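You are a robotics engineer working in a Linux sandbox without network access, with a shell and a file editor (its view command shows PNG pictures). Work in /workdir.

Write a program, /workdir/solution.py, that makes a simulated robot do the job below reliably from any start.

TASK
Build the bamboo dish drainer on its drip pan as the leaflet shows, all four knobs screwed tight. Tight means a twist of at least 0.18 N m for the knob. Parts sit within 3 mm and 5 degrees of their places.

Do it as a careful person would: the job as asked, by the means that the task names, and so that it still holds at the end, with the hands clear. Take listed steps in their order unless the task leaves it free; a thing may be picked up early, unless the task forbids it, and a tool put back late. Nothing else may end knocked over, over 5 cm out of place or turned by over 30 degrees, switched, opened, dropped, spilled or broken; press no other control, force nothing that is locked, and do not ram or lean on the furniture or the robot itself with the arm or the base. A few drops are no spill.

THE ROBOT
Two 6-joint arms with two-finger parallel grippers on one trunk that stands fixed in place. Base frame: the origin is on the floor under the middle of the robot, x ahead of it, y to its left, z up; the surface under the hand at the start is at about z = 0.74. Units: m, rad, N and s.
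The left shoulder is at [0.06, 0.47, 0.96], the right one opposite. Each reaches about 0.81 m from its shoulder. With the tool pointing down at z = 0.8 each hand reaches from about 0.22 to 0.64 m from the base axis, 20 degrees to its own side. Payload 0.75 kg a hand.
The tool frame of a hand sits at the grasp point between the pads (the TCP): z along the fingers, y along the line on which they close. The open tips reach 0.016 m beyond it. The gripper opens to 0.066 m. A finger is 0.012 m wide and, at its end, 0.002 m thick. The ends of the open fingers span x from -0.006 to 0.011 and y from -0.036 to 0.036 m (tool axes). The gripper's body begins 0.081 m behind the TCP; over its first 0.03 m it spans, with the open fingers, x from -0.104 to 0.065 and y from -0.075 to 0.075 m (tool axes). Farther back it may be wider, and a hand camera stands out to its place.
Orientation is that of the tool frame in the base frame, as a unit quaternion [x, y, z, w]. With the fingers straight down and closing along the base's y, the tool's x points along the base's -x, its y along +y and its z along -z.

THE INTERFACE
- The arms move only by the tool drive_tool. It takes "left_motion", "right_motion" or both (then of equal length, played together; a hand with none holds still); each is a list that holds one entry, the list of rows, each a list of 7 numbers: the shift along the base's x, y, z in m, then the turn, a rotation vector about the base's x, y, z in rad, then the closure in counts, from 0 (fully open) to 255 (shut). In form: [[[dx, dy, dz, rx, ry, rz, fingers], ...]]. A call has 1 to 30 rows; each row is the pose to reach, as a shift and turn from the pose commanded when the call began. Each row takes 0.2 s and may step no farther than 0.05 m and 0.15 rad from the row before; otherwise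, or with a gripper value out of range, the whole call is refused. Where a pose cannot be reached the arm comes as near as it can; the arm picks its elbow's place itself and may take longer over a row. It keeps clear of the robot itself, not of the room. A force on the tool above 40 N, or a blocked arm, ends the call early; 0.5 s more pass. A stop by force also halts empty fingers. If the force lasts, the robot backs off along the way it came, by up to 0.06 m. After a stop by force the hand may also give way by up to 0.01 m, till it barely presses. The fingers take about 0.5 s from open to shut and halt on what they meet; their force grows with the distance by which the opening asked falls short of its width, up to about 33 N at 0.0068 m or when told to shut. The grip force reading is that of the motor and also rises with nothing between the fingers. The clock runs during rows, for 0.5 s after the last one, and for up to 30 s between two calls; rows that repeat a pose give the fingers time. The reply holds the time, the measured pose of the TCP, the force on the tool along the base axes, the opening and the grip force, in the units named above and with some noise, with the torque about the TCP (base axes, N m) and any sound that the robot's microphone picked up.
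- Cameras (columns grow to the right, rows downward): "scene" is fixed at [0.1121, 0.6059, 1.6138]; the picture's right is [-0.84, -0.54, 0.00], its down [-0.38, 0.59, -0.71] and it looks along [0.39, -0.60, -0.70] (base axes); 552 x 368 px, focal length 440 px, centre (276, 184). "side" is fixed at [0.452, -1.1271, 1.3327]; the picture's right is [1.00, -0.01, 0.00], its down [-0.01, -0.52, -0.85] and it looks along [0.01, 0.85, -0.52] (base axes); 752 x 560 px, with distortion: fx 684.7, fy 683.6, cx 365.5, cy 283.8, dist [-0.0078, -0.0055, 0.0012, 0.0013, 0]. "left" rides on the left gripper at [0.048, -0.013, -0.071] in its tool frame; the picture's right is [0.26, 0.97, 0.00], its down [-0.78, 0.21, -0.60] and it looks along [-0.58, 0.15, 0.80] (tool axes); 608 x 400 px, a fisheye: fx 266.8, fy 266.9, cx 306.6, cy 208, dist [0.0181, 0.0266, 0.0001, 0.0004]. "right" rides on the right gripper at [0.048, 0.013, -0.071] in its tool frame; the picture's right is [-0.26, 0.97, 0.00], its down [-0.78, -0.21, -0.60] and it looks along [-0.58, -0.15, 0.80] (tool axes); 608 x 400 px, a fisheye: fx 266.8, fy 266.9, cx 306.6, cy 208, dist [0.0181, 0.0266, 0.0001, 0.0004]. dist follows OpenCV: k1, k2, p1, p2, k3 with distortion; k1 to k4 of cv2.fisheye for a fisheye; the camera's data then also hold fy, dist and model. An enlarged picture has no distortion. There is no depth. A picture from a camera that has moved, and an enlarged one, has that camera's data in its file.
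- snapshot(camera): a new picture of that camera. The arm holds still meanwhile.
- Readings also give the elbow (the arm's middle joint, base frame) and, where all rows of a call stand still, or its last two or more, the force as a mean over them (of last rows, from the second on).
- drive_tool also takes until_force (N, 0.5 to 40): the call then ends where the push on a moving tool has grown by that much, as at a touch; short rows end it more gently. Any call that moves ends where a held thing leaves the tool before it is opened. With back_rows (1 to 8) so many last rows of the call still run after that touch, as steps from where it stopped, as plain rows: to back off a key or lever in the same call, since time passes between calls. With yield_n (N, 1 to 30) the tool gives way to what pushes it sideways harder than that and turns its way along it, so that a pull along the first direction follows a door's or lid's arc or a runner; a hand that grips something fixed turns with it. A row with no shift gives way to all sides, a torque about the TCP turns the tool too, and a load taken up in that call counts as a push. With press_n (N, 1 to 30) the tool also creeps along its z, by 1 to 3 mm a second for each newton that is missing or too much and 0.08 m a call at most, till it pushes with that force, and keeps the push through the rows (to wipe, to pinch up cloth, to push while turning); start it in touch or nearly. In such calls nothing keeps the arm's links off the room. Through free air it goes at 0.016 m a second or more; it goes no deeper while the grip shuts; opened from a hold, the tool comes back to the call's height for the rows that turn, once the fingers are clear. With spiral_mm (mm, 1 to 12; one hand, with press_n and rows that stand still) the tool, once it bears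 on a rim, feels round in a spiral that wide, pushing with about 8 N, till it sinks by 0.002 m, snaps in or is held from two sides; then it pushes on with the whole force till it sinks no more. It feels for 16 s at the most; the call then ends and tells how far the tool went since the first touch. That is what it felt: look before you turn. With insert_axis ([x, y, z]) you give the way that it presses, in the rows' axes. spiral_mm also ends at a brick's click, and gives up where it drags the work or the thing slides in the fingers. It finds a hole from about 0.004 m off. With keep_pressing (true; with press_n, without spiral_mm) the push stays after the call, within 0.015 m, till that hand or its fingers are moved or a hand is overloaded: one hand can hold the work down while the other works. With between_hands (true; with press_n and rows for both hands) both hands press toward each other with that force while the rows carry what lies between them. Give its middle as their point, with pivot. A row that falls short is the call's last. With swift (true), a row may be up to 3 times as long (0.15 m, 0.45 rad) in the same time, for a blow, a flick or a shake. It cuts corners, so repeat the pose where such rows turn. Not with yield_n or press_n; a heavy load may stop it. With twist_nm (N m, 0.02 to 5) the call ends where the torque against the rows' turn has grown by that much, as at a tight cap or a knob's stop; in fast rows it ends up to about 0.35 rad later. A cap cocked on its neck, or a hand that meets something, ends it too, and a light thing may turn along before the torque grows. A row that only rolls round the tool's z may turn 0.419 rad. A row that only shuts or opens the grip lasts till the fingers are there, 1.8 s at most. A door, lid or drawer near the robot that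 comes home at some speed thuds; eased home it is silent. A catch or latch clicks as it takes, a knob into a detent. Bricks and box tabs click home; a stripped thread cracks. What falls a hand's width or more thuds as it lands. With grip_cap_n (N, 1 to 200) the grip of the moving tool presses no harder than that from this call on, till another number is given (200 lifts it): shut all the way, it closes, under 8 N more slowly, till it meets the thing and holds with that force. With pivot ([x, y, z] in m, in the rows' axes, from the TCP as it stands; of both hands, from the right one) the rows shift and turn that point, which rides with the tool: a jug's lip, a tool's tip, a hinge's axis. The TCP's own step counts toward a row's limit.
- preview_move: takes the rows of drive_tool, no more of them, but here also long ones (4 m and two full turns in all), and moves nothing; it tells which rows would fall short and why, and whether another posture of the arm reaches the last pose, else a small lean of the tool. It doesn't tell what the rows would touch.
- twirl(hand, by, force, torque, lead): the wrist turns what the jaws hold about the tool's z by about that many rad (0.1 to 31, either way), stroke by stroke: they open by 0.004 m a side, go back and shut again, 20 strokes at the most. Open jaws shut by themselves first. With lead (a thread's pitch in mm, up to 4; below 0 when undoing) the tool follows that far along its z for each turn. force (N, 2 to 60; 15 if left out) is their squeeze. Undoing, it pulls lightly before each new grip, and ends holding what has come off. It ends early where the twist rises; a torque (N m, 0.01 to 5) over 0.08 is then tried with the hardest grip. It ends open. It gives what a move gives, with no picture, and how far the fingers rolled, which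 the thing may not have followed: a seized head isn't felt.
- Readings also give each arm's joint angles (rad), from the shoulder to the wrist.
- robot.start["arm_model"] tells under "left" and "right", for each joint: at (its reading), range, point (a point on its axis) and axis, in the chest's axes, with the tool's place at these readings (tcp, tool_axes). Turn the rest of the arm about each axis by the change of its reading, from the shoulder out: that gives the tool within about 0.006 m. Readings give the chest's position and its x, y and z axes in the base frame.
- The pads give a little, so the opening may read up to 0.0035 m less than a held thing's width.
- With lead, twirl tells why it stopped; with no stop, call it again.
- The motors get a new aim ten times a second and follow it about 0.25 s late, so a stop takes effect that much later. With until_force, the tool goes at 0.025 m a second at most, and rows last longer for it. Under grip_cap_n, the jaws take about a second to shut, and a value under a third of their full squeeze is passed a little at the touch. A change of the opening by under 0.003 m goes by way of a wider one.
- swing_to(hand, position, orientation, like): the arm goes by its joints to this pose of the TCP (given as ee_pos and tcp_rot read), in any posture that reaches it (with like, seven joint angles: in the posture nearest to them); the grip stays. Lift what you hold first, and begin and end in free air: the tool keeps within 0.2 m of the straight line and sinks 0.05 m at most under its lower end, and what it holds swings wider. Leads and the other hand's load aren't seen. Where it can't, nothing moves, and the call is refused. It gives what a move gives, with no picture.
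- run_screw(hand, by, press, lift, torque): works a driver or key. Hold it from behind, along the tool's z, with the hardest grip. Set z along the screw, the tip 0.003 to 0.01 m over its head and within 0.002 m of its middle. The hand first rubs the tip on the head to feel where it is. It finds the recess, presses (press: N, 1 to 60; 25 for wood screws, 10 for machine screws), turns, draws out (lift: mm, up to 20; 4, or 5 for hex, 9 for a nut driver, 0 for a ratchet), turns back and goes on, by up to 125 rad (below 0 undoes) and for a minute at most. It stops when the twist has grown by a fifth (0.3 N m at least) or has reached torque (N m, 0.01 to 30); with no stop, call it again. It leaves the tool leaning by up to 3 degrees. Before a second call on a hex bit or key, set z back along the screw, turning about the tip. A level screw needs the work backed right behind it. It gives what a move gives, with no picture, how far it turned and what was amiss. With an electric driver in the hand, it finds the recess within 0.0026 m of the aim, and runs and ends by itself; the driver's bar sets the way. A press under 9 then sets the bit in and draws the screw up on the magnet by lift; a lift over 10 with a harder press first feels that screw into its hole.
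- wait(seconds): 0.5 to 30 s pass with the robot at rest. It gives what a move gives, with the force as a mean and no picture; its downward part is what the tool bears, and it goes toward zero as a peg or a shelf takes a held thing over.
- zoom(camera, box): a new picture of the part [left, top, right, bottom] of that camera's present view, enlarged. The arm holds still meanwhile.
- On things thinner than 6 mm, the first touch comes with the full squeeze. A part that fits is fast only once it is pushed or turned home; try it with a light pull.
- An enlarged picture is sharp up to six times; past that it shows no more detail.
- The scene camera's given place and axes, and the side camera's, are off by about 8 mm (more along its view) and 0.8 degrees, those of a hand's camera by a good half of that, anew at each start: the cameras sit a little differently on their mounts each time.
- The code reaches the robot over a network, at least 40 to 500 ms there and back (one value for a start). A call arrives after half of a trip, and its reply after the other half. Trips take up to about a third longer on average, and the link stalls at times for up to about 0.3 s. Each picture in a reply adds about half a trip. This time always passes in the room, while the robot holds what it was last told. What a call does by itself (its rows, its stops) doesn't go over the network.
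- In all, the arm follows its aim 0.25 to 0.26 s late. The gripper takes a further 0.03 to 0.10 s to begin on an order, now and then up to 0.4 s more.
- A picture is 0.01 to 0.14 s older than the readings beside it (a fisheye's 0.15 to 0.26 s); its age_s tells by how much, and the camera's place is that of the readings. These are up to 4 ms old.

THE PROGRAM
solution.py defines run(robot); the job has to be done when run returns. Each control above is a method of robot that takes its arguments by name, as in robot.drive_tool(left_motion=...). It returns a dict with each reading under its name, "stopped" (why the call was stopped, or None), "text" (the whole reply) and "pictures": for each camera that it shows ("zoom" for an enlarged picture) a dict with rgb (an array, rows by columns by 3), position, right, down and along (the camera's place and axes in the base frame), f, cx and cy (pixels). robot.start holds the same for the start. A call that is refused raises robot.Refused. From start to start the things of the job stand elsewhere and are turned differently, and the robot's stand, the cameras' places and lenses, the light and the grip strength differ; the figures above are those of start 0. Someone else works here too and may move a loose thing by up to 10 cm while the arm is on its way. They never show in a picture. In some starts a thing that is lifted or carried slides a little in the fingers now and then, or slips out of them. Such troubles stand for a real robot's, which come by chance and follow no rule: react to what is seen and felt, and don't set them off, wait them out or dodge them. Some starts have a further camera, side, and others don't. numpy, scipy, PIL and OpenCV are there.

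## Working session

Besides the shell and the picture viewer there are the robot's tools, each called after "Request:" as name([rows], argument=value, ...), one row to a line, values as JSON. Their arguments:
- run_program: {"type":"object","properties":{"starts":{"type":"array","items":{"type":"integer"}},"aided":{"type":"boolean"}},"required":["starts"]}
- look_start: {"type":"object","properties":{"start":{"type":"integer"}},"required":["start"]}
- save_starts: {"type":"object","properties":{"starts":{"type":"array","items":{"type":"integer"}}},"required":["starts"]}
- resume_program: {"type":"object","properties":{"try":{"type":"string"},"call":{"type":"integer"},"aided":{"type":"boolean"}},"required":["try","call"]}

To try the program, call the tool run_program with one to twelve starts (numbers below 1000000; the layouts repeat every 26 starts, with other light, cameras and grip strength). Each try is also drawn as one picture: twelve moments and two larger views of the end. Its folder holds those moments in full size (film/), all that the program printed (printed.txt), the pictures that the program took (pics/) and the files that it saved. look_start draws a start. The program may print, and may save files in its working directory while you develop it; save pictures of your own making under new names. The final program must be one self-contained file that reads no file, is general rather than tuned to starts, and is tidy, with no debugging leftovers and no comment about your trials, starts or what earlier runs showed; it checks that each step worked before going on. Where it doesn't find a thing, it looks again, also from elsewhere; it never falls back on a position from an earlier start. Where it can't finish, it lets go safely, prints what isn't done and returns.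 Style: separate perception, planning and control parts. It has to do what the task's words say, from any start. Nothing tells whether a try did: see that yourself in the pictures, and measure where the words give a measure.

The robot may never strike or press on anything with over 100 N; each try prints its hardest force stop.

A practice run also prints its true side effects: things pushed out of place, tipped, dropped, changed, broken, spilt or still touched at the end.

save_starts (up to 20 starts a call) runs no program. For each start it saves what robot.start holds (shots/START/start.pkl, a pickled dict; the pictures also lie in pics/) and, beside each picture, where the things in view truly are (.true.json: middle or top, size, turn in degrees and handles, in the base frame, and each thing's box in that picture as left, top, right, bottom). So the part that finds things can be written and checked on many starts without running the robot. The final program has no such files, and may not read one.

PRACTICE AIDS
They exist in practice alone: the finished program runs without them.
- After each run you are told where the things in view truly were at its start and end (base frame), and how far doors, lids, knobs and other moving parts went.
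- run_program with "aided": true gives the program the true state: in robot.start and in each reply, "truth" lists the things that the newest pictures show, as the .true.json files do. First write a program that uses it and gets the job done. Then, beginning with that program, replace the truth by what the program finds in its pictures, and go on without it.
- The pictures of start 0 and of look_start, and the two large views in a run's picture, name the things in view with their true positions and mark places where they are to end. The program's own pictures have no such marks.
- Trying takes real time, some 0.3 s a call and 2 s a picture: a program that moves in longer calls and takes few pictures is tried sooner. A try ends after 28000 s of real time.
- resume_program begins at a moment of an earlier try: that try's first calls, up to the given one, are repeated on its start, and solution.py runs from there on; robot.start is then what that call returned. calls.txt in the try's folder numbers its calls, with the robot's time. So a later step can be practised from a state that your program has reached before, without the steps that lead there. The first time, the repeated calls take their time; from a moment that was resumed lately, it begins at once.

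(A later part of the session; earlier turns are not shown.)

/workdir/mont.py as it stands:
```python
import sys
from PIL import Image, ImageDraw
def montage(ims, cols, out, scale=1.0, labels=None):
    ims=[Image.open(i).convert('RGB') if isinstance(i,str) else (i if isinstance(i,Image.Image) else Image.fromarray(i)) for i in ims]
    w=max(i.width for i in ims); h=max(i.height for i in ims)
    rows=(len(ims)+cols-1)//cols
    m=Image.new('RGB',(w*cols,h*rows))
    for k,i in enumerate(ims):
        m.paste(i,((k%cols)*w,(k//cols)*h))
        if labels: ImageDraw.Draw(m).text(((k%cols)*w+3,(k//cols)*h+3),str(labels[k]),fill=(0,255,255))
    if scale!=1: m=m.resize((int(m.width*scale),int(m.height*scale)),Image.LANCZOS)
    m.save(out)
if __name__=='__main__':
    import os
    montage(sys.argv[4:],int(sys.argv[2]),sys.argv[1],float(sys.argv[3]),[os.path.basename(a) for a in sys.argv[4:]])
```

View /workdir/pics/m1.png

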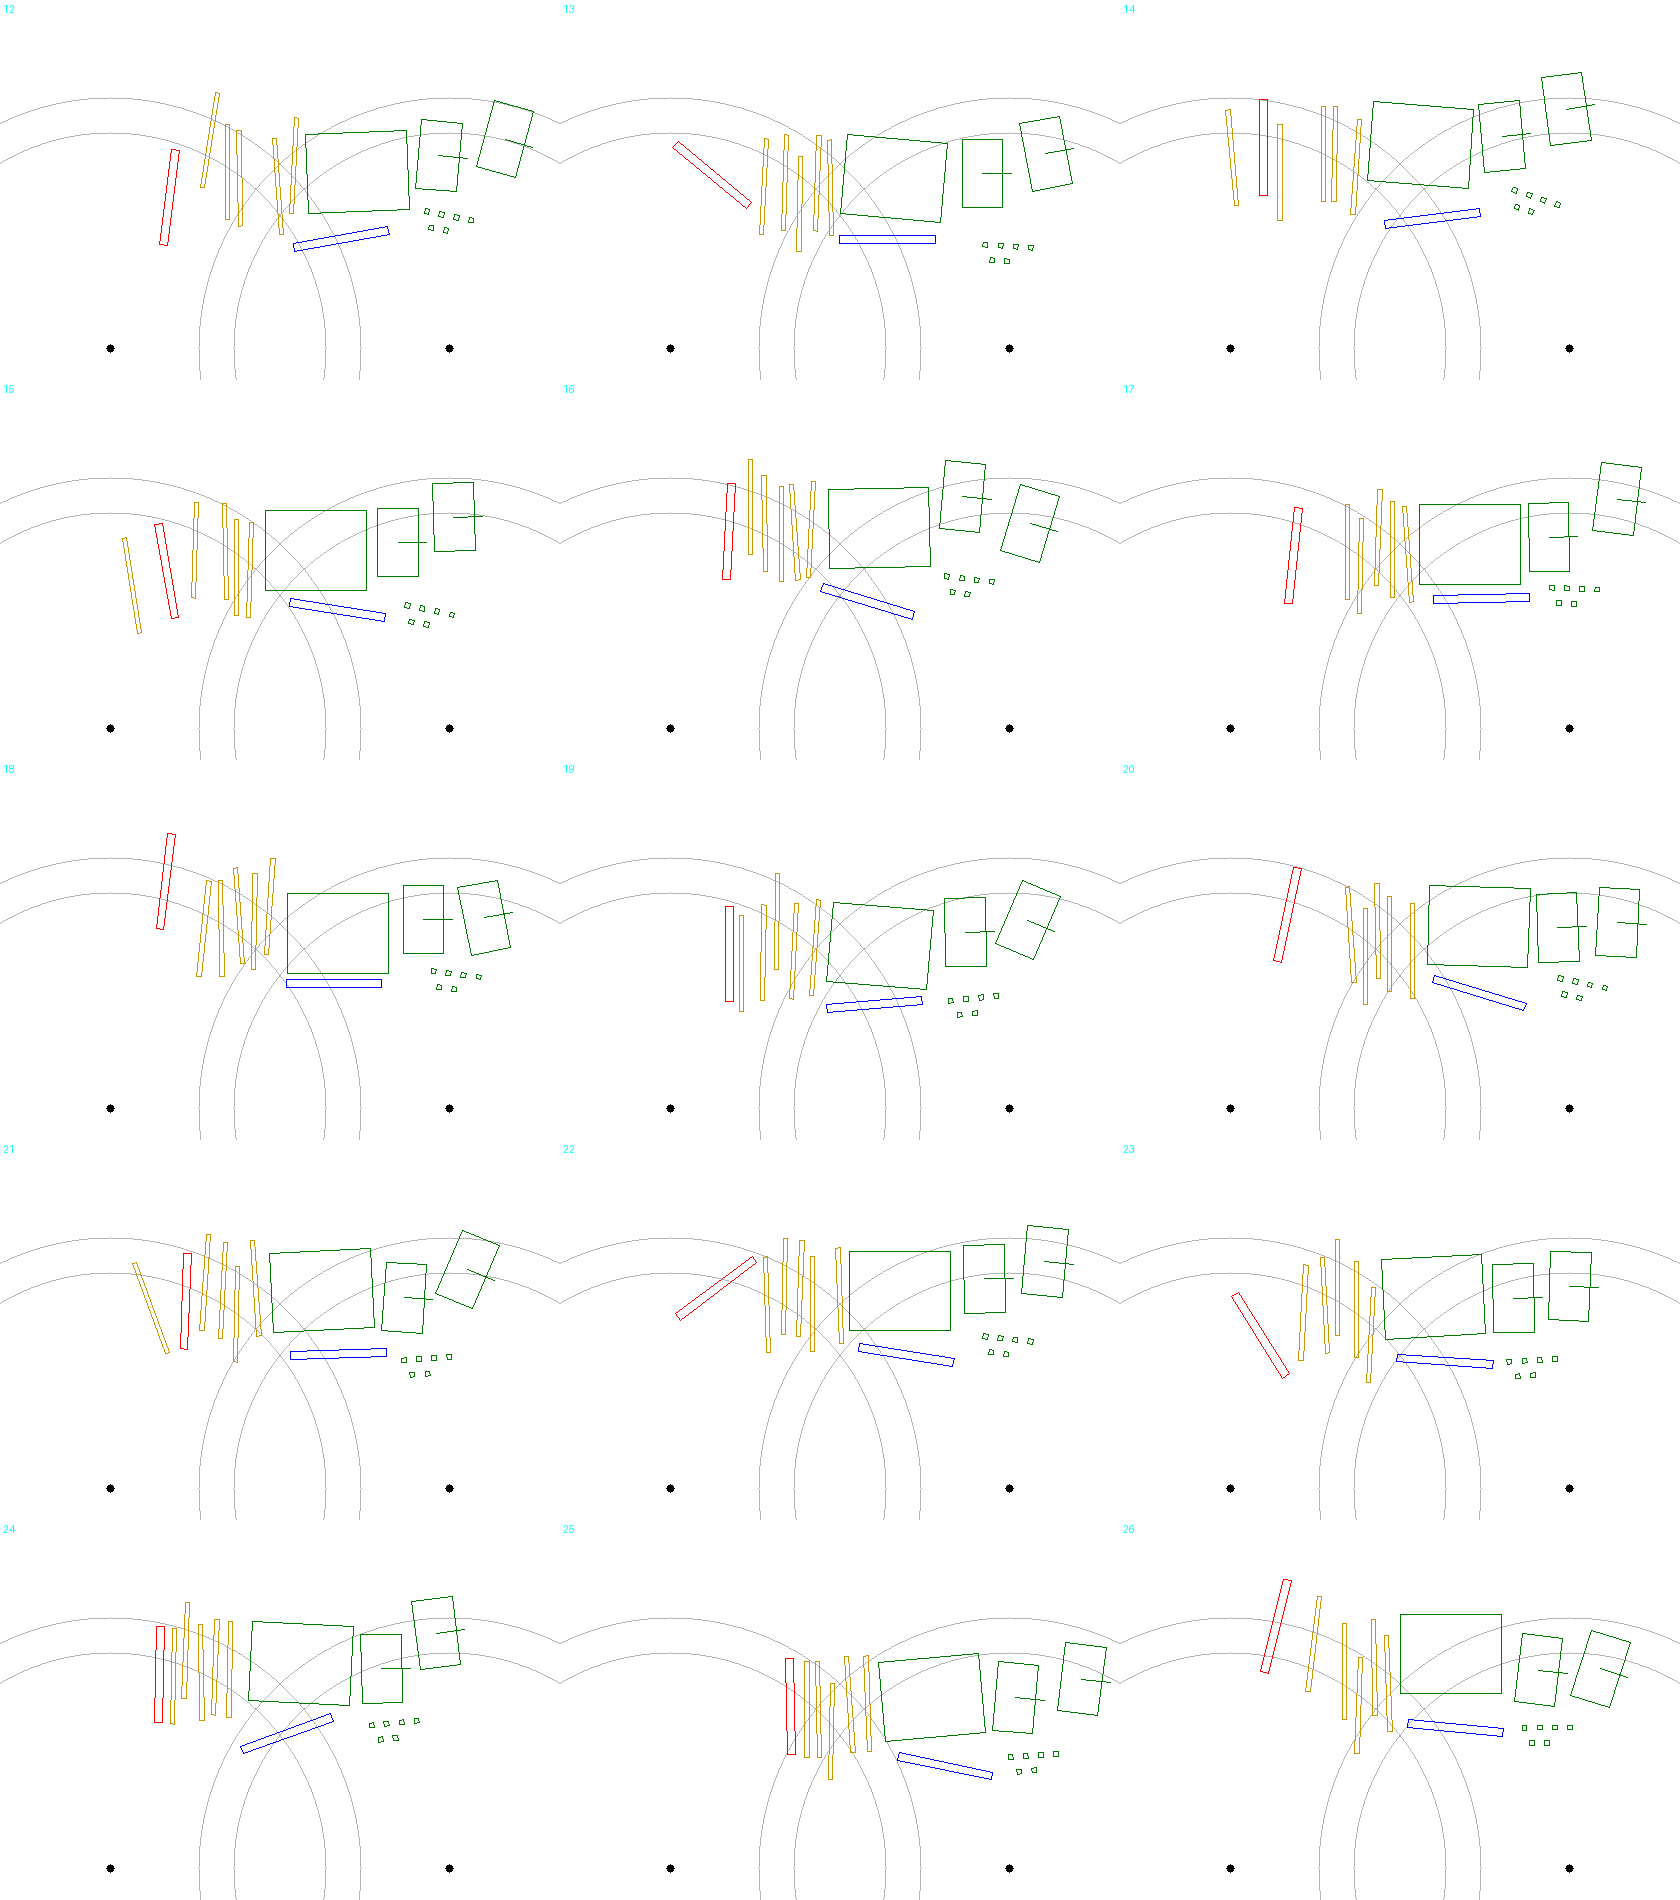

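View /workdir/pics/m2.png

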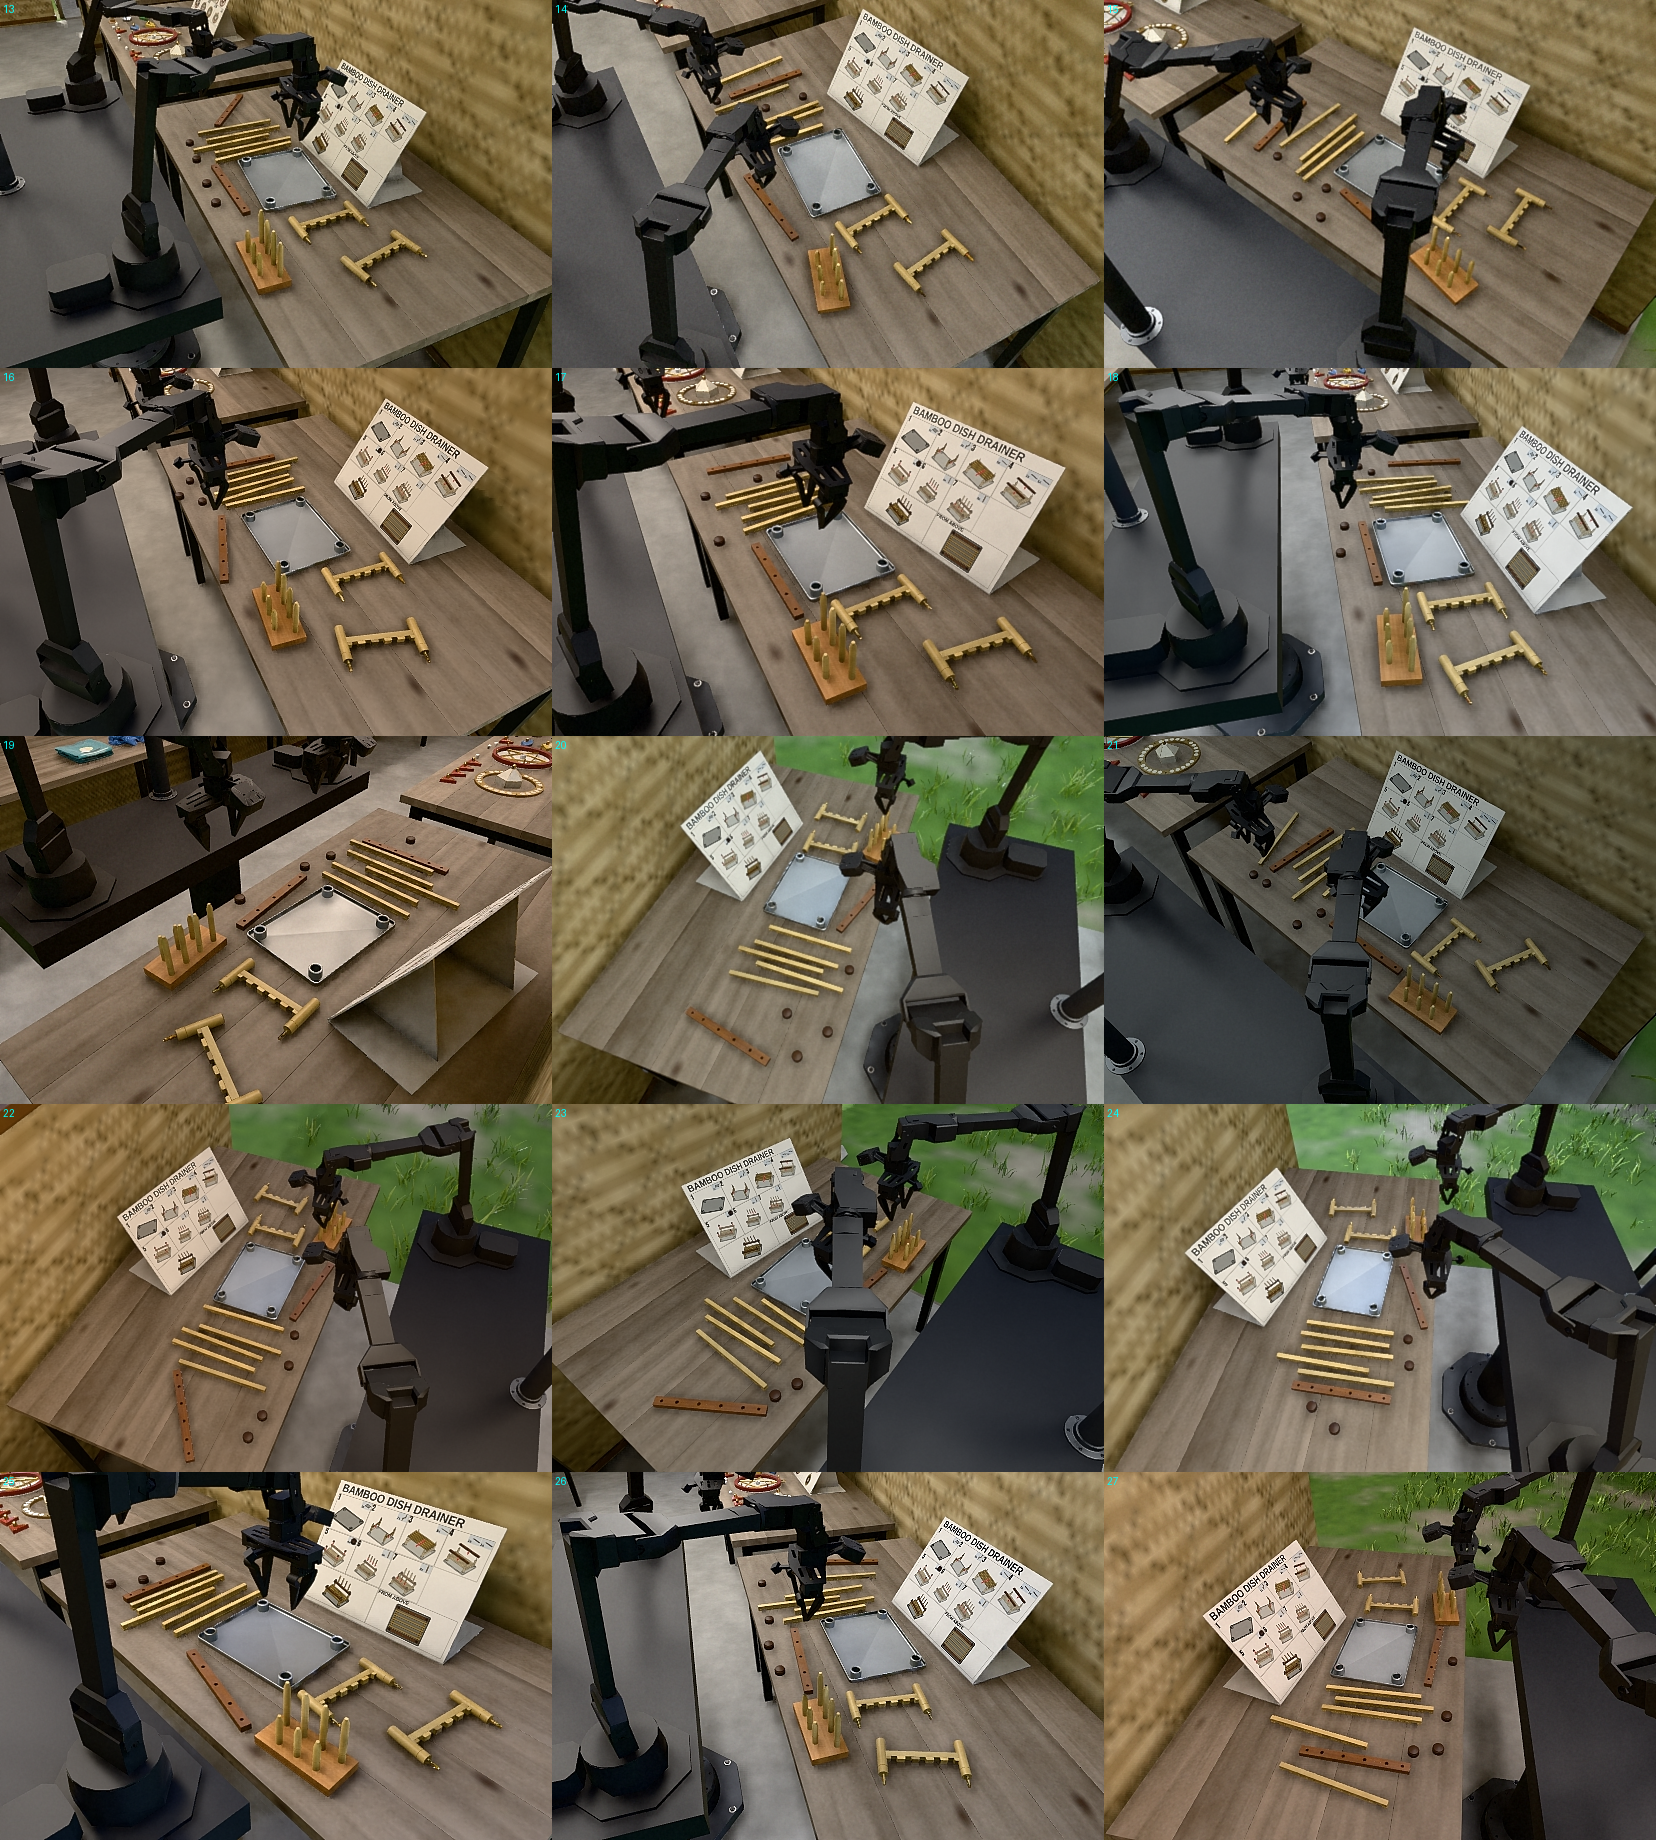

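```bash
cd /workdir; cat > solution.py <<'EOF'
import numpy as np, json, time, os, sys
from scipy.spatial.transform import Rotation as Rot
def run(robot):
    s = robot.start
    print(os.getcwd(), sys.version, os.cpu_count())
    def show(r,h='right'):
        print('  ',r['time'],r[h+'_ee_pos'],r[h+'_tcp_rot'],r[h+'_force'],r[h+'_torque'],r[h+'_joint angles'],r['stopped'],list(r['pictures']))
    def T(f,**k):
        t=time.time(); r=f(**k); print('real',round(time.time()-t,2)); return r
    r=T(robot.drive_tool,right_motion=[[[0.02*i,0,0,0,0,0,0] for i in range(1,6)]])
    print(r['text']); print({k:v for k,v in r.items() if k not in('text','pictures')})
    show(r)
    r=T(robot.wait,seconds=1); show(r)
    for i in range(8):
        r=T(robot.drive_tool,right_motion=[[[0,0.001,0,0,0,0,0]]]);show(r)
    for i in range(8):
        r=T(robot.drive_tool,right_motion=[[[0,-0.001,0,0,0,0,0]]]);show(r)
    for i in range(8):
        r=T(robot.drive_tool,right_motion=[[[0,0,-0.001,0,0,0,0]]]);show(r)
    for i in range(8):
        r=T(robot.drive_tool,right_motion=[[[0,0,0.001,0,0,0,0]]]);show(r)
    r=T(robot.snapshot,camera='right'); print(r['text'],{k:v for k,v in r.items() if k not in('text','pictures')},{k:v for k,v in r['pictures']['right'].items() if k!='rgb'})
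    for box in ([0,0,608,400],[152,100,456,300],[200,20,400,150],[0,0,200,130]):
        r=T(robot.zoom,camera='right',box=box); print(r['text'],{k:v for k,v in r['pictures']['zoom'].items() if k!='rgb'},r['pictures']['zoom']['rgb'].shape)
    r=T(robot.preview_move,right_motion=[[[0.1,0,-0.2,0,0,0,0],[0.2,0,-0.2,0,0,0,0]]]); print(r)
    r=T(robot.swing_to,hand='right',position=[0.55,-0.2,0.88],orientation=[0,1,0,0]); print(r['text'])
    r=T(robot.snapshot,camera='right')
    r=T(robot.swing_to,hand='right',position=[0.55,-0.2,0.88],orientation=[1,0,0,0]); print(r['text'])
    r=T(robot.snapshot,camera='right')
    r=T(robot.snapshot,camera='side')
    r=T(robot.zoom,camera='side',box=[330,50,570,270])
EOF
```

```text
(no output)
```

Request:
run_program(starts=[0], aided=true)

```text
start 0: the program ran to its end; ended at 47 s after 46 calls; force stops 0; side effects: none; picture: runs/004_start0/film.png
truly, at the start (base frame, m): drip pan middle [0.656, -0.14, 0.753], turned -90.0 degrees; end frame middle [0.61, -0.385, 0.75], turned -97.0 degrees; end frame middle [0.614, -0.557, 0.75], turned -108.0 degrees; slat middle [0.574, 0.032, 0.748], turned 2.0 degrees; slat middle [0.618, 0.072, 0.748], turned 1.0 degrees; slat middle [0.512, 0.115, 0.748], turned -2.0 degrees; slat middle [0.606, 0.154, 0.748], turned 0.0 degrees; slat middle [0.683, 0.239, 0.748], turned -7.0 degrees; four-peg rail middle [0.732, 0.346, 0.747], turned 166.0 degrees; long peg middle [0.45, -0.345, 0.803], turned -89.0 degrees; long peg middle [0.451, -0.387, 0.803], turned -89.0 degrees; long peg middle [0.451, -0.429, 0.803], turned -89.0 degrees; long peg middle [0.451, -0.471, 0.803], turned -89.0 degrees; three-peg rail middle [0.45, -0.154, 0.747], turned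 -95.0 degrees; short peg middle [0.408, -0.367, 0.786], turned -89.0 degrees; short peg middle [0.409, -0.409, 0.786], turned -89.0 degrees
truly, at the end (base frame, m): drip pan middle [0.656, -0.14, 0.753], turned -90.0 degrees; end frame middle [0.61, -0.385, 0.75], turned -97.0 degrees; end frame middle [0.614, -0.557, 0.75], turned -108.0 degrees; slat middle [0.574, 0.032, 0.748], turned 2.0 degrees; slat middle [0.618, 0.072, 0.748], turned 1.0 degrees; slat middle [0.512, 0.115, 0.748], turned -2.0 degrees; slat middle [0.606, 0.154, 0.748], turned 0.0 degrees; slat middle [0.683, 0.239, 0.748], turned -7.0 degrees; four-peg rail middle [0.732, 0.346, 0.747], turned 166.0 degrees; long peg middle [0.45, -0.345, 0.803], turned -89.0 degrees; long peg middle [0.451, -0.387, 0.803], turned -89.0 degrees; long peg middle [0.451, -0.429, 0.803], turned -89.0 degrees; long peg middle [0.451, -0.471, 0.803], turned -89.0 degrees; three-peg rail middle [0.45, -0.154, 0.747], turned -95.0 degrees; short peg middle [0.408, -0.367, 0.786], turned -89.0 degrees; short peg middle [0.409, -0.409, 0.786], turned -89.0 degrees
 [0.74, 0.754]}, {'name': 'long peg', 'centre': [0.45, -0.345, 0.803], 'size': [0.013, 0.013, 0.113], 'yaw': -89.0, 'tilt': 0, 'foot_top_z': [0.747, 0.86]}, {'name': 'long peg', 'centre': [0.451, -0.387, 0.803], 'size': [0.013, 0.013, 0.113], 'yaw': -89.0, 'tilt': 0, 'foot_top_z': [0.747, 0.86]}, {'name': 'long peg', 'centre': [0.451, -0.429, 0.803], 'size': [0.013, 0.013, 0.113], 'yaw': -89.0, 'tilt': 0, 'foot_top_z': [0.747, 0.86]}, {'name': 'long peg', 'centre': [0.451, -0.471, 0.803], 'size': [0.013, 0.013, 0.113], 'yaw': -89.0, 'tilt': 0, 'foot_top_z': [0.747, 0.86]}, {'name': 'three-peg rail', 'centre': [0.45, -0.154, 0.747], 'size': [0.266, 0.022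, 0.014], 'yaw': -95.0, 'tilt': 0, 'foot_top_z': [0.74, 0.754]}, {'name': 'short peg', 'centre': [0.408, -0.367, 0.786], 'size': [0.013, 0.013, 0.078], 'yaw': -89.0, 'tilt': 0, 'foot_top_z': [0.747, 0.825]}, {'name': 'short peg', 'centre': [0.409, -0.409, 0.786], 'size': [0.013, 0.013, 0.078], 'yaw': -89.0, 'tilt': 0, 'foot_top_z': [0.747, 0.825]}], 'pictures': {}}
real 0.63
time: 41.3
left_ee_pos: [0.3479, 0.0524, 0.9725]
left_tcp_rot: [0.003, 1.0, 0.007, -0.005]
left_force: [2.0, -2.7, 1.2]
left_torque: [0.05, 0.02, 0.0]
left_finger_gap: 0.066
left_grasp_force: 0.1
left_joint angles: [0.967, 0.565, 0.0, 1.037, 0.002, 1.557, 0.96]
left_elbow: [0.1801, 0.2958, 1.1821]
right_ee_pos: [0.5418, -0.1977, 0.8713]
right_tcp_rot: [-0.009, 1.0, -0.006, -0.011]
right_force: [-6.7, -4.6, -0.4]
right_torque: [-0.15, 0.09, 0.02]
right_finger_gap: 0.066
right_grasp_force: 0.0
right_joint angles: [0.515, 0.834, 0.0, 0.89, 0.0, 1.443, 0.496]
right_elbow: [0.288, -0.3411, 1.117]
chest position: [0.0001, -0.0001, 0.9602]
chest axes: [[1.0, 0.0, 0.0], [0.0, 1.0, 0.0], [0.0, 0.0, 1.0]]
real 1.08
real 2.05
time: 45.1
left_ee_pos: [0.3478, 0.0526, 0.9724]
left_tcp_rot: [0.003, 1.0, 0.007, -0.005]
left_force: [2.1, -1.8, 1.2]
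left_torque: [0.05, 0.01, 0.02]
left_finger_gap: 0.066
left_grasp_force: 0.1
left_joint angles: [0.967, 0.564, 0.0, 1.038, 0.002, 1.557, 0.96]
left_elbow: [0.18, 0.297, 1.1819]
right_ee_pos: [0.5482, -0.2022, 0.8715]
right_tcp_rot: [1.0, -0.003, -0.008, 0.005]
right_force: [-2.7, -1.9, 0.8]
right_torque: [0.04, -0.03, 0.0]
right_finger_gap: 0.066
right_grasp_force: 0.0
right_joint angles: [0.503, 0.843, 0.0, 0.874, -0.002, 1.442, -2.632]
right_elbow: [0.2911, -0.3432, 1.115]
chest position: [0.0001, -0.0001, 0.9602]
chest axes: [[1.0, 0.0, 0.0], [0.0, 1.0, 0.0], [0.0, 0.0, 1.0]]
real 3.63
real 3.14
real 3.25
```

```bash
cd /workdir; cat runs/002_start0/printed.txt | sed "s/'truth'.*}\]//" | cut -c1-700; python3 mont.py pics/m1.png 3 0.75 $(ls runs/002_start0/pics/*.png | tail -n +5 | tail -9)
```

```text
cat: runs/002_start0/printed.txt: No such file or directory
ls: cannot access 'runs/002_start0/pics/*.png': No such file or directory
Traceback (most recent call last):
  File "/workdir/mont.py", line 15, in <module>
    montage(sys.argv[4:],int(sys.argv[2]),sys.argv[1],float(sys.argv[3]),[os.path.basename(a) for a in sys.argv[4:]])
    ~~~~~~~^^^^^^^^^^^^^^^^^^^^^^^^^^^^^^^^^^^^^^^^^^^^^^^^^^^^^^^^^^^^^^^^^^^^^^^^^^^^^^^^^^^^^^^^^^^^^^^^^^^^^^^^^^
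  File "/workdir/mont.py", line 5, in montage
    w=max(i.width for i in ims); h=max(i.height for i in ims)
ValueError: max() iterable argument is empty
```

View /workdir/pics/m1.png

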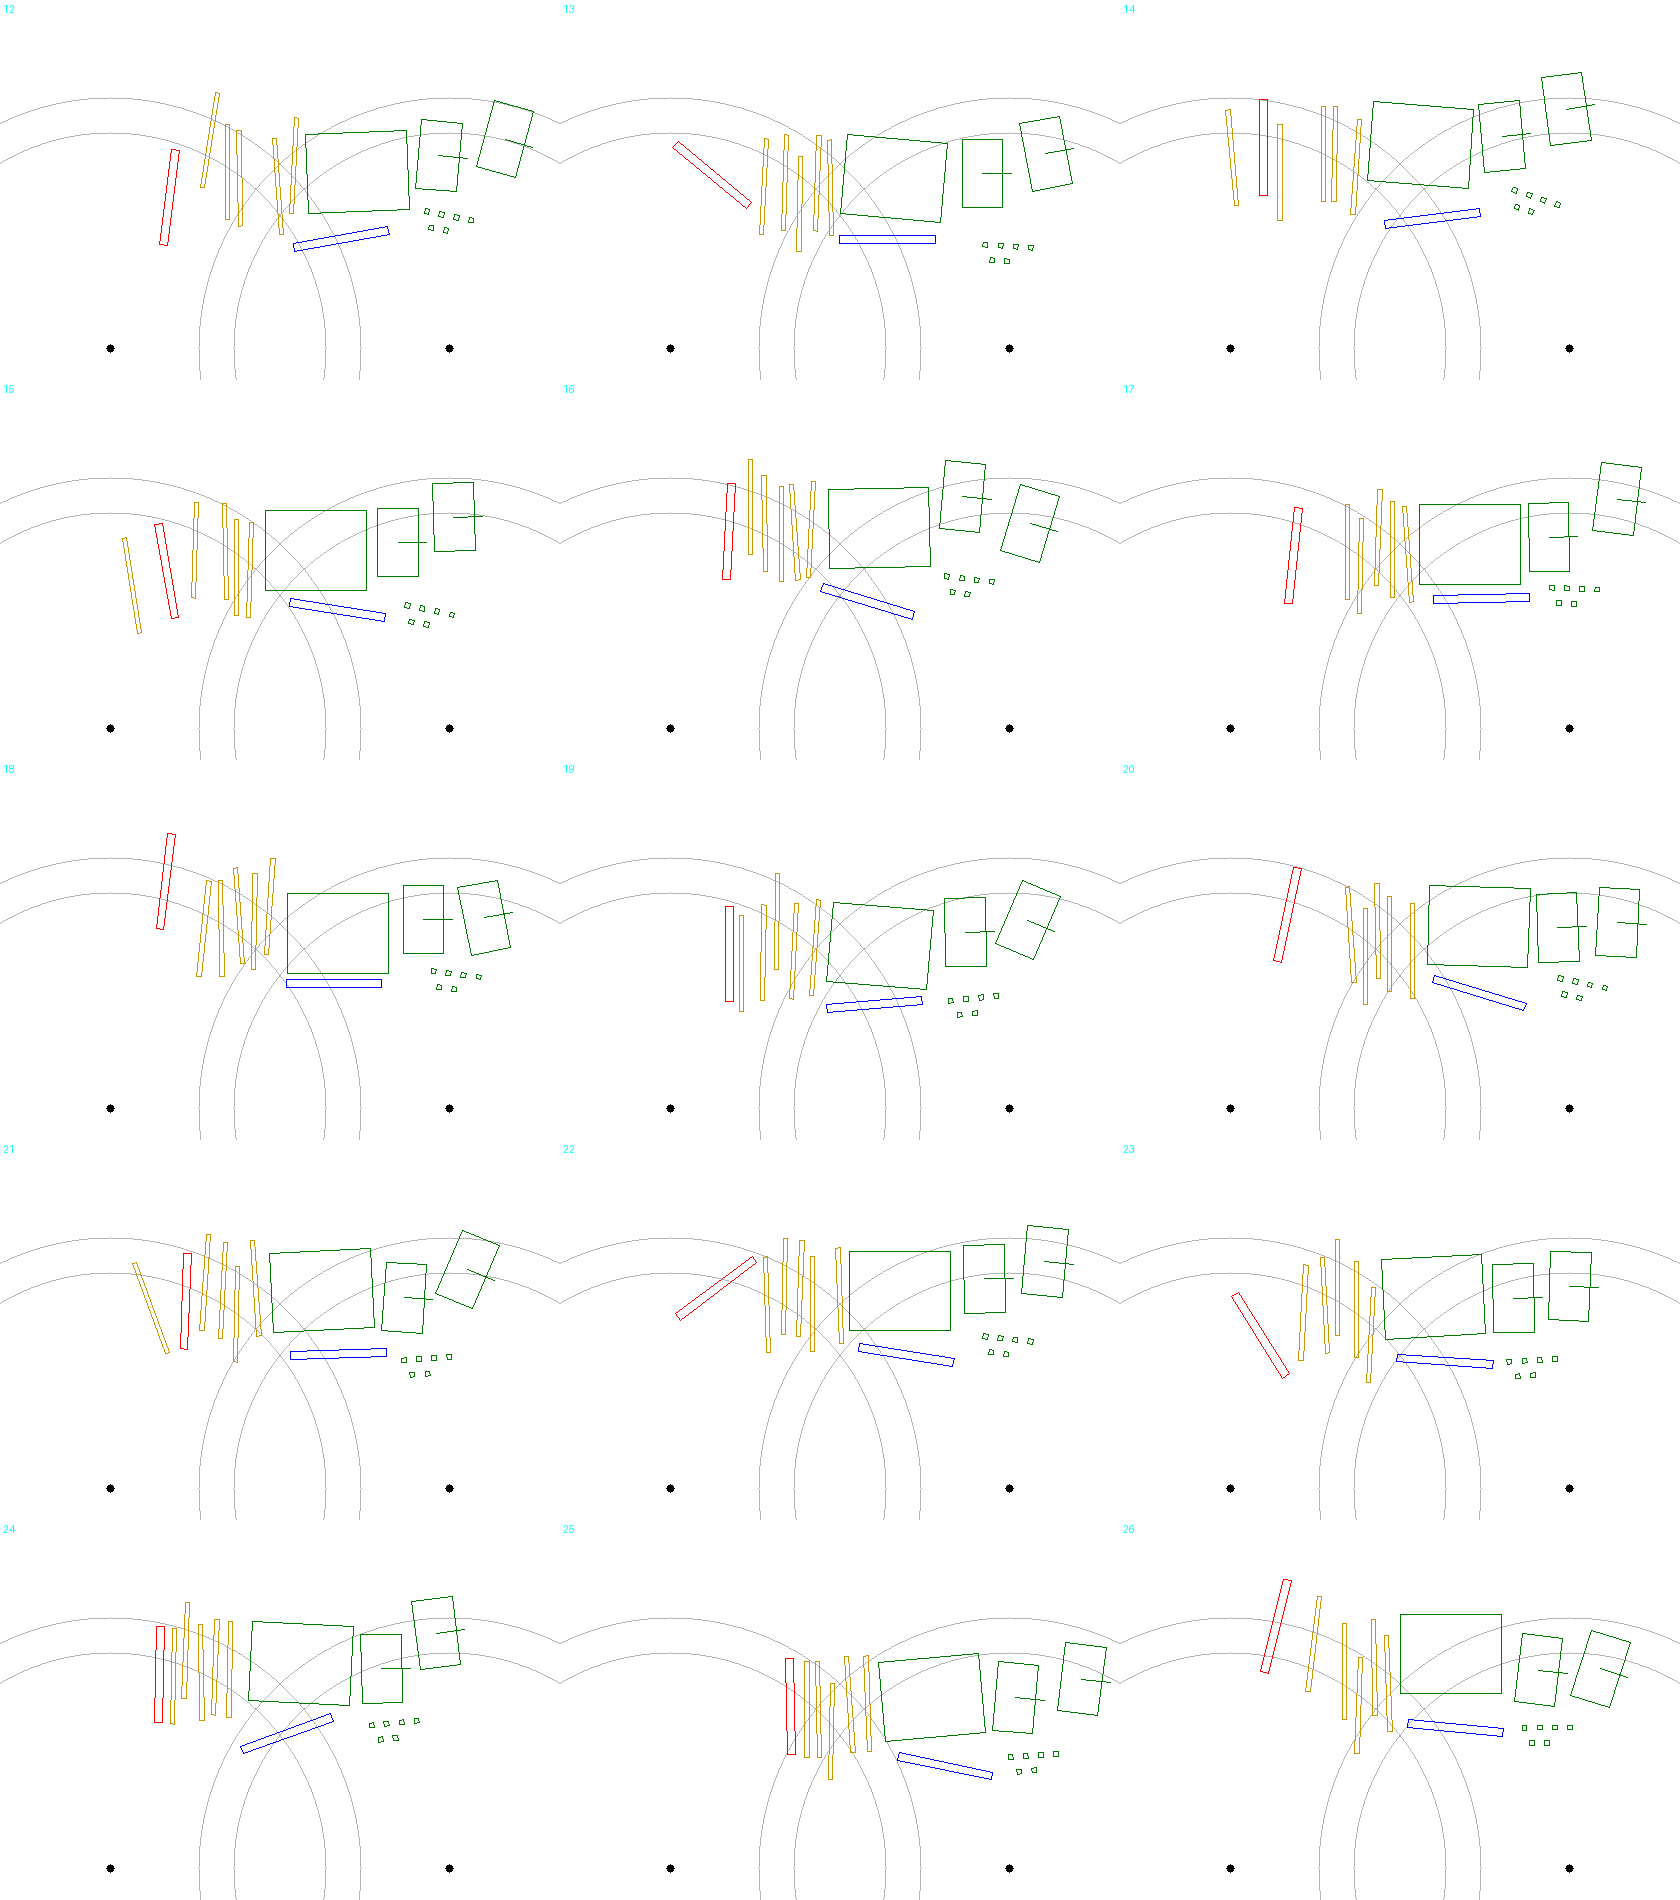

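```bash
cd /workdir; cat > last.sh <<'EOF'
#!/bin/bash
ls -d /workdir/runs/*/ | sort | tail -${1:-1}
EOF
chmod +x last.sh; D=$(./last.sh); cat $D/printed.txt | sed "s/'truth'.*}\]//" | grep -v '^left_\|^chest\|^real 0.[0-4]' | cut -c1-420 | head -75; python3 mont.py pics/m1.png 3 0.7 $(ls $D/pics/*.png | tail -n +5 | tail -9)
```

```text
/workdir/runs/004_start0 3.13.15 (main, Aug  5 2026, 12:25:43) [GCC 15.3.0] 2
real 0.86
time: 1.7
right_ee_pos: [0.5619, -0.3434, 0.982]
right_tcp_rot: [0.0, 1.0, -0.004, -0.006]
right_force: [-8.8, -2.5, -2.8]
right_torque: [-0.02, -0.14, -0.04]
right_finger_gap: 0.066
right_grasp_force: 0.1
right_joint angles: [0.248, 0.609, 0.0, 0.929, -0.003, 1.618, 0.248]
right_elbow: [0.2741, -0.416, 1.172]
right joints allow a turn about the tool's z of: [2.793, -3.316]
{'stopped': None, 'time': 1.7, 'left_ee_pos': [0.3482, 0.0525, 0.9731], 'left_tcp_rot': [0.003, 1.0, 0.007, -0.005], 'left_force': [0.9, -1.5, 1.1], 'left_torque': [0.12, 0.03, -0.01], 'left_finger_gap': 0.066, 'left_grasp_force': 0.2, 'left_joint angles': [0.967, 0.565, 0.0, 1.035, 0.0, 1.56, 0.96], 'left_elbow': [0.18, 0.2961, 1.181], 'right_ee_pos': [0.5619, -0.3434, 0.982], 'right_tcp_rot': [0.0, 1.0, -0.004, -0.
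   1.7 [0.5619, -0.3434, 0.982] [0.0, 1.0, -0.004, -0.006] [-8.8, -2.5, -2.8] [-0.02, -0.14, -0.04] [0.248, 0.609, 0.0, 0.929, -0.003, 1.618, 0.248] None []
real 0.8
   3.5 [0.5627, -0.3432, 0.9824] [0.0, 1.0, -0.003, -0.005] [-8.6, -1.6, -2.1] [-0.01, -0.16, -0.03] [0.248, 0.611, 0.0, 0.923, -0.003, 1.62, 0.248] None []
   4.6 [0.5634, -0.3432, 0.982] [0.0, 1.0, -0.003, -0.006] [-9.4, -2.7, -3.6] [0.01, -0.17, 0.02] [0.248, 0.616, 0.0, 0.916, -0.003, 1.623, 0.248] None []
real 0.53
   5.6 [0.5636, -0.3431, 0.9819] [0.0, 1.0, -0.003, -0.006] [-9.8, -2.6, -2.5] [0.03, -0.15, -0.02] [0.248, 0.618, 0.0, 0.915, -0.003, 1.623, 0.248] None []
real 1.0
   6.7 [0.5636, -0.3427, 0.982] [0.0, 1.0, -0.003, -0.005] [-7.6, -3.2, -1.5] [-0.01, -0.16, 0.04] [0.25, 0.618, 0.0, 0.913, -0.002, 1.623, 0.248] None []
   7.7 [0.5636, -0.3425, 0.9822] [0.0, 1.0, -0.003, -0.005] [-4.8, -1.2, -0.4] [-0.01, -0.16, -0.03] [0.25, 0.618, 0.0, 0.913, -0.002, 1.623, 0.248] None []
   8.8 [0.5632, -0.342, 0.9827] [0.0, 1.0, -0.003, -0.006] [-8.2, -2.0, -2.4] [0.01, -0.2, 0.01] [0.25, 0.618, 0.0, 0.911, -0.002, 1.627, 0.25] None []
   9.8 [0.5628, -0.3405, 0.983] [0.0, 1.0, -0.003, -0.006] [-5.4, -0.5, -2.3] [-0.01, -0.14, 0.03] [0.253, 0.618, 0.0, 0.911, -0.002, 1.628, 0.251] None []
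real 0.53
   10.8 [0.5623, -0.3387, 0.9829] [0.0, 1.0, -0.003, -0.006] [-5.2, -1.7, -1.3] [0.01, -0.14, -0.01] [0.257, 0.618, 0.0, 0.909, -0.002, 1.628, 0.255] None []
real 0.68
   11.9 [0.5623, -0.3383, 0.983] [0.0, 1.0, -0.003, -0.006] [-5.8, -1.5, -2.3] [0.0, -0.06, -0.01] [0.257, 0.618, 0.0, 0.909, -0.002, 1.628, 0.257] None []
   12.9 [0.5623, -0.3382, 0.9829] [0.0, 1.0, -0.003, -0.006] [-0.7, 0.1, -0.2] [-0.05, 0.05, -0.04] [0.258, 0.62, 0.0, 0.909, -0.002, 1.628, 0.257] None []
   13.9 [0.5623, -0.3382, 0.9829] [0.0, 1.0, -0.003, -0.006] [-5.2, -1.4, -1.4] [0.01, -0.13, 0.01] [0.258, 0.62, 0.0, 0.909, -0.002, 1.628, 0.257] None []
   15.0 [0.5623, -0.3381, 0.9829] [0.0, 1.0, -0.003, -0.006] [-1.7, 0.1, -0.3] [-0.03, -0.11, -0.04] [0.258, 0.62, 0.0, 0.909, -0.002, 1.628, 0.257] None []
   16.0 [0.5623, -0.3382, 0.9829] [0.0, 1.0, -0.003, -0.006] [-0.7, -0.1, -0.6] [0.0, -0.06, -0.02] [0.257, 0.62, 0.0, 0.909, -0.002, 1.628, 0.257] None []
real 0.66
   17.1 [0.5626, -0.3387, 0.9828] [-0.001, 1.0, -0.003, -0.007] [3.6, 1.1, 0.8] [-0.04, 0.03, -0.03] [0.257, 0.62, 0.0, 0.909, -0.002, 1.628, 0.255] None []
   18.1 [0.5624, -0.3407, 0.9817] [-0.001, 1.0, -0.003, -0.009] [5.5, 1.3, 2.4] [-0.05, 0.14, -0.03] [0.253, 0.62, 0.0, 0.913, -0.002, 1.628, 0.251] None []
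   19.2 [0.5624, -0.3408, 0.9815] [0.0, 1.0, -0.003, -0.009] [5.4, 2.2, 1.8] [-0.08, 0.15, 0.0] [0.253, 0.62, 0.0, 0.915, -0.002, 1.628, 0.251] None []
   20.2 [0.5627, -0.3425, 0.9813] [0.0, 1.0, -0.003, -0.009] [4.1, 2.2, 3.4] [-0.09, 0.11, 0.0] [0.25, 0.62, 0.0, 0.915, -0.002, 1.627, 0.248] None []
   21.3 [0.5632, -0.3425, 0.9812] [0.0, 1.0, -0.003, -0.008] [5.2, 1.7, 2.3] [-0.09, 0.14, -0.03] [0.25, 0.618, 0.0, 0.916, -0.002, 1.625, 0.248] None []
real 0.64
   22.3 [0.5632, -0.3425, 0.981] [0.0, 1.0, -0.003, -0.008] [1.9, 0.8, 1.3] [-0.07, 0.09, -0.06] [0.25, 0.618, 0.0, 0.916, -0.002, 1.623, 0.248] None []
   23.4 [0.5634, -0.3423, 0.9797] [0.0, 1.0, -0.003, -0.007] [4.4, 1.4, 1.8] [-0.07, 0.18, -0.01] [0.25, 0.618, 0.0, 0.92, -0.002, 1.618, 0.248] None []
   24.5 [0.5631, -0.3424, 0.9785] [0.0, 1.0, -0.003, -0.007] [5.0, 0.8, 2.3] [-0.08, 0.14, 0.01] [0.25, 0.618, 0.0, 0.925, -0.002, 1.614, 0.248] None []
   25.5 [0.5629, -0.3423, 0.9764] [0.0, 1.0, -0.003, -0.009] [5.1, 1.9, 3.0] [-0.1, 0.14, 0.02] [0.25, 0.618, 0.0, 0.932, -0.002, 1.609, 0.248] None []
   26.6 [0.5625, -0.3425, 0.9757] [-0.001, 1.0, -0.003, -0.009] [2.5, 1.0, 1.4] [-0.08, 0.18, -0.04] [0.25, 0.618, 0.0, 0.935, -0.002, 1.609, 0.246] None []
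real 0.67
   27.6 [0.563, -0.3424, 0.9756] [-0.001, 1.0, -0.003, -0.008] [4.1, 1.5, 1.8] [-0.04, 0.14, -0.01] [0.25, 0.618, 0.0, 0.935, -0.002, 1.606, 0.246] None []
   28.7 [0.5629, -0.3424, 0.9754] [-0.001, 1.0, -0.003, -0.008] [4.5, 0.3, 2.5] [-0.08, 0.15, -0.02] [0.25, 0.618, 0.0, 0.935, -0.002, 1.606, 0.246] None []
   29.7 [0.5629, -0.3425, 0.9752] [-0.001, 1.0, -0.003, -0.008] [3.9, 0.8, 1.9] [-0.06, 0.12, 0.02] [0.248, 0.618, 0.0, 0.937, -0.002, 1.604, 0.246] None []
   30.8 [0.5629, -0.3425, 0.9752] [-0.001, 1.0, -0.003, -0.008] [-2.1, -1.1, -1.2] [-0.01, -0.14, 0.02] [0.248, 0.618, 0.0, 0.937, -0.002, 1.606, 0.246] None []
   31.8 [0.5625, -0.3427, 0.9753] [-0.001, 1.0, -0.004, -0.009] [-4.5, -1.3, -2.4] [0.02, -0.14, 0.02] [0.248, 0.618, 0.0, 0.935, -0.002, 1.607, 0.246] None []
real 0.67
   32.9 [0.5622, -0.3428, 0.9755] [-0.001, 1.0, -0.004, -0.01] [-5.6, -1.0, -2.1] [0.04, -0.15, -0.01] [0.248, 0.618, 0.0, 0.935, -0.002, 1.609, 0.246] None []
   33.9 [0.5621, -0.3428, 0.9757] [-0.001, 1.0, -0.004, -0.01] [-5.4, -0.6, -2.4] [0.03, -0.15, -0.02] [0.248, 0.618, 0.0, 0.934, -0.002, 1.611, 0.246] None []
real 0.56
   34.9 [0.5621, -0.3431, 0.9769] [-0.001, 1.0, -0.004, -0.01] [-5.4, -2.2, -3.2] [0.01, -0.19, 0.0] [0.248, 0.618, 0.0, 0.93, -0.002, 1.616, 0.246] None []
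   36.0 [0.5619, -0.343, 0.9778] [-0.001, 1.0, -0.004, -0.01] [-5.5, -1.9, -2.5] [0.04, -0.19, 0.04] [0.248, 0.618, 0.0, 0.927, -0.002, 1.62, 0.246] None []
   37.0 [0.562, -0.343, 0.978] [-0.001, 1.0, -0.004, -0.01] [-5.5, -1.0, -2.0] [0.05, -0.13, 0.02] [0.248, 0.618, 0.0, 0.925, -0.002, 1.62, 0.246] None []
real 1.4
taken {'stopped': None, 'taken': '', } {'position': array([ 0.5159, -0.33  ,  1.0499]), 'right': array([ 0.2548,  0.9669, -0.0126]), 'down': array([ 0.7877, -0.2   ,  0.5828]), 'along': array([ 0.561 , -0.1584, -0.8125]), 'f': 266.8, 'cx': 306.6, 'cy': 208.0, 'fy': 266.9, 'dist': array([0.0181, 0.0266, 0.0001, 0.0004]), 'model': 'fisheye', 'age_s': 0.192}
real 1.27
0.53 times; it has an f, cx and cy of its own {'position': array([ 0.5159, -0.33  ,  1.05  ]), 'right': array([ 0.2548,  0.9669, -0.0124]), 'down': array([ 0.7875, -0.2   ,  0.5829]), 'along': array([ 0.5612, -0.1583, -0.8124]), 'f': 141.8, 'cx': 303.8, 'cy': 303.8, 'age_s': 0.193} (608, 608, 3)
real 1.22
1.70 times; it has an f, cx and cy of its own {'position': array([ 0.5159, -0.33  ,  1.0501]), 'right': array([ 0.2548,  0.9669, -0.0123]), 'down': array([ 0.7874, -0.2001,  0.5831]), 'along': array([ 0.5613, -0.1582, -0.8123]), 'f': 452.9, 'cx': 310.2, 'cy': 321.4, 'age_s': 0.214} (608, 608, 3)
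real 1.1
2.44 times; it has an f, cx and cy of its own {'position': array([ 0.5159, -0.3299,  1.0502]), 'right': array([ 0.2548,  0.9669, -0.0122]), 'down': array([ 0.7873, -0.2001,  0.5832]), 'along': array([ 0.5615, -0.1582, -0.8122]), 'f': 651.6, 'cx': 326.0, 'cy': 663.1, 'age_s': 0.215} (608, 608, 3)
real 1.05
1.25 times; it has an f, cx and cy of its own {'position': array([ 0.516 , -0.3299,  1.0503]), 'right': array([ 0.2548,  0.9669, -0.0121]), 'down': array([ 0.7872, -0.2001,  0.5833]), 'along': array([ 0.5616, -0.1581, -0.8122]), 'f': 332.6, 'cx': 713.1, 'cy': 713.1, 'age_s': 0.203} (608, 608, 3)
{'stopped': None, 'text': 'right hand would fall short: row 1, 2 (row 1: joint 2 at its end (1 is at the shoulder); short by 0.033 m and 0.0 rad; no clear posture reaches the last pose from here)', 'right hand would fall short': 'row 1, 2 (row 1: joint 2 at its end (1 is at the shoulder); short by 0.033 m and 0.0 rad; no clear posture reaches the last pose from here)', , 'pictures': {}}
real 0.63
time: 41.3
right_ee_pos: [0.5418, -0.1977, 0.8713]
right_tcp_rot: [-0.009, 1.0, -0.006, -0.011]
right_force: [-6.7, -4.6, -0.4]
right_torque: [-0.15, 0.09, 0.02]
right_finger_gap: 0.066
```

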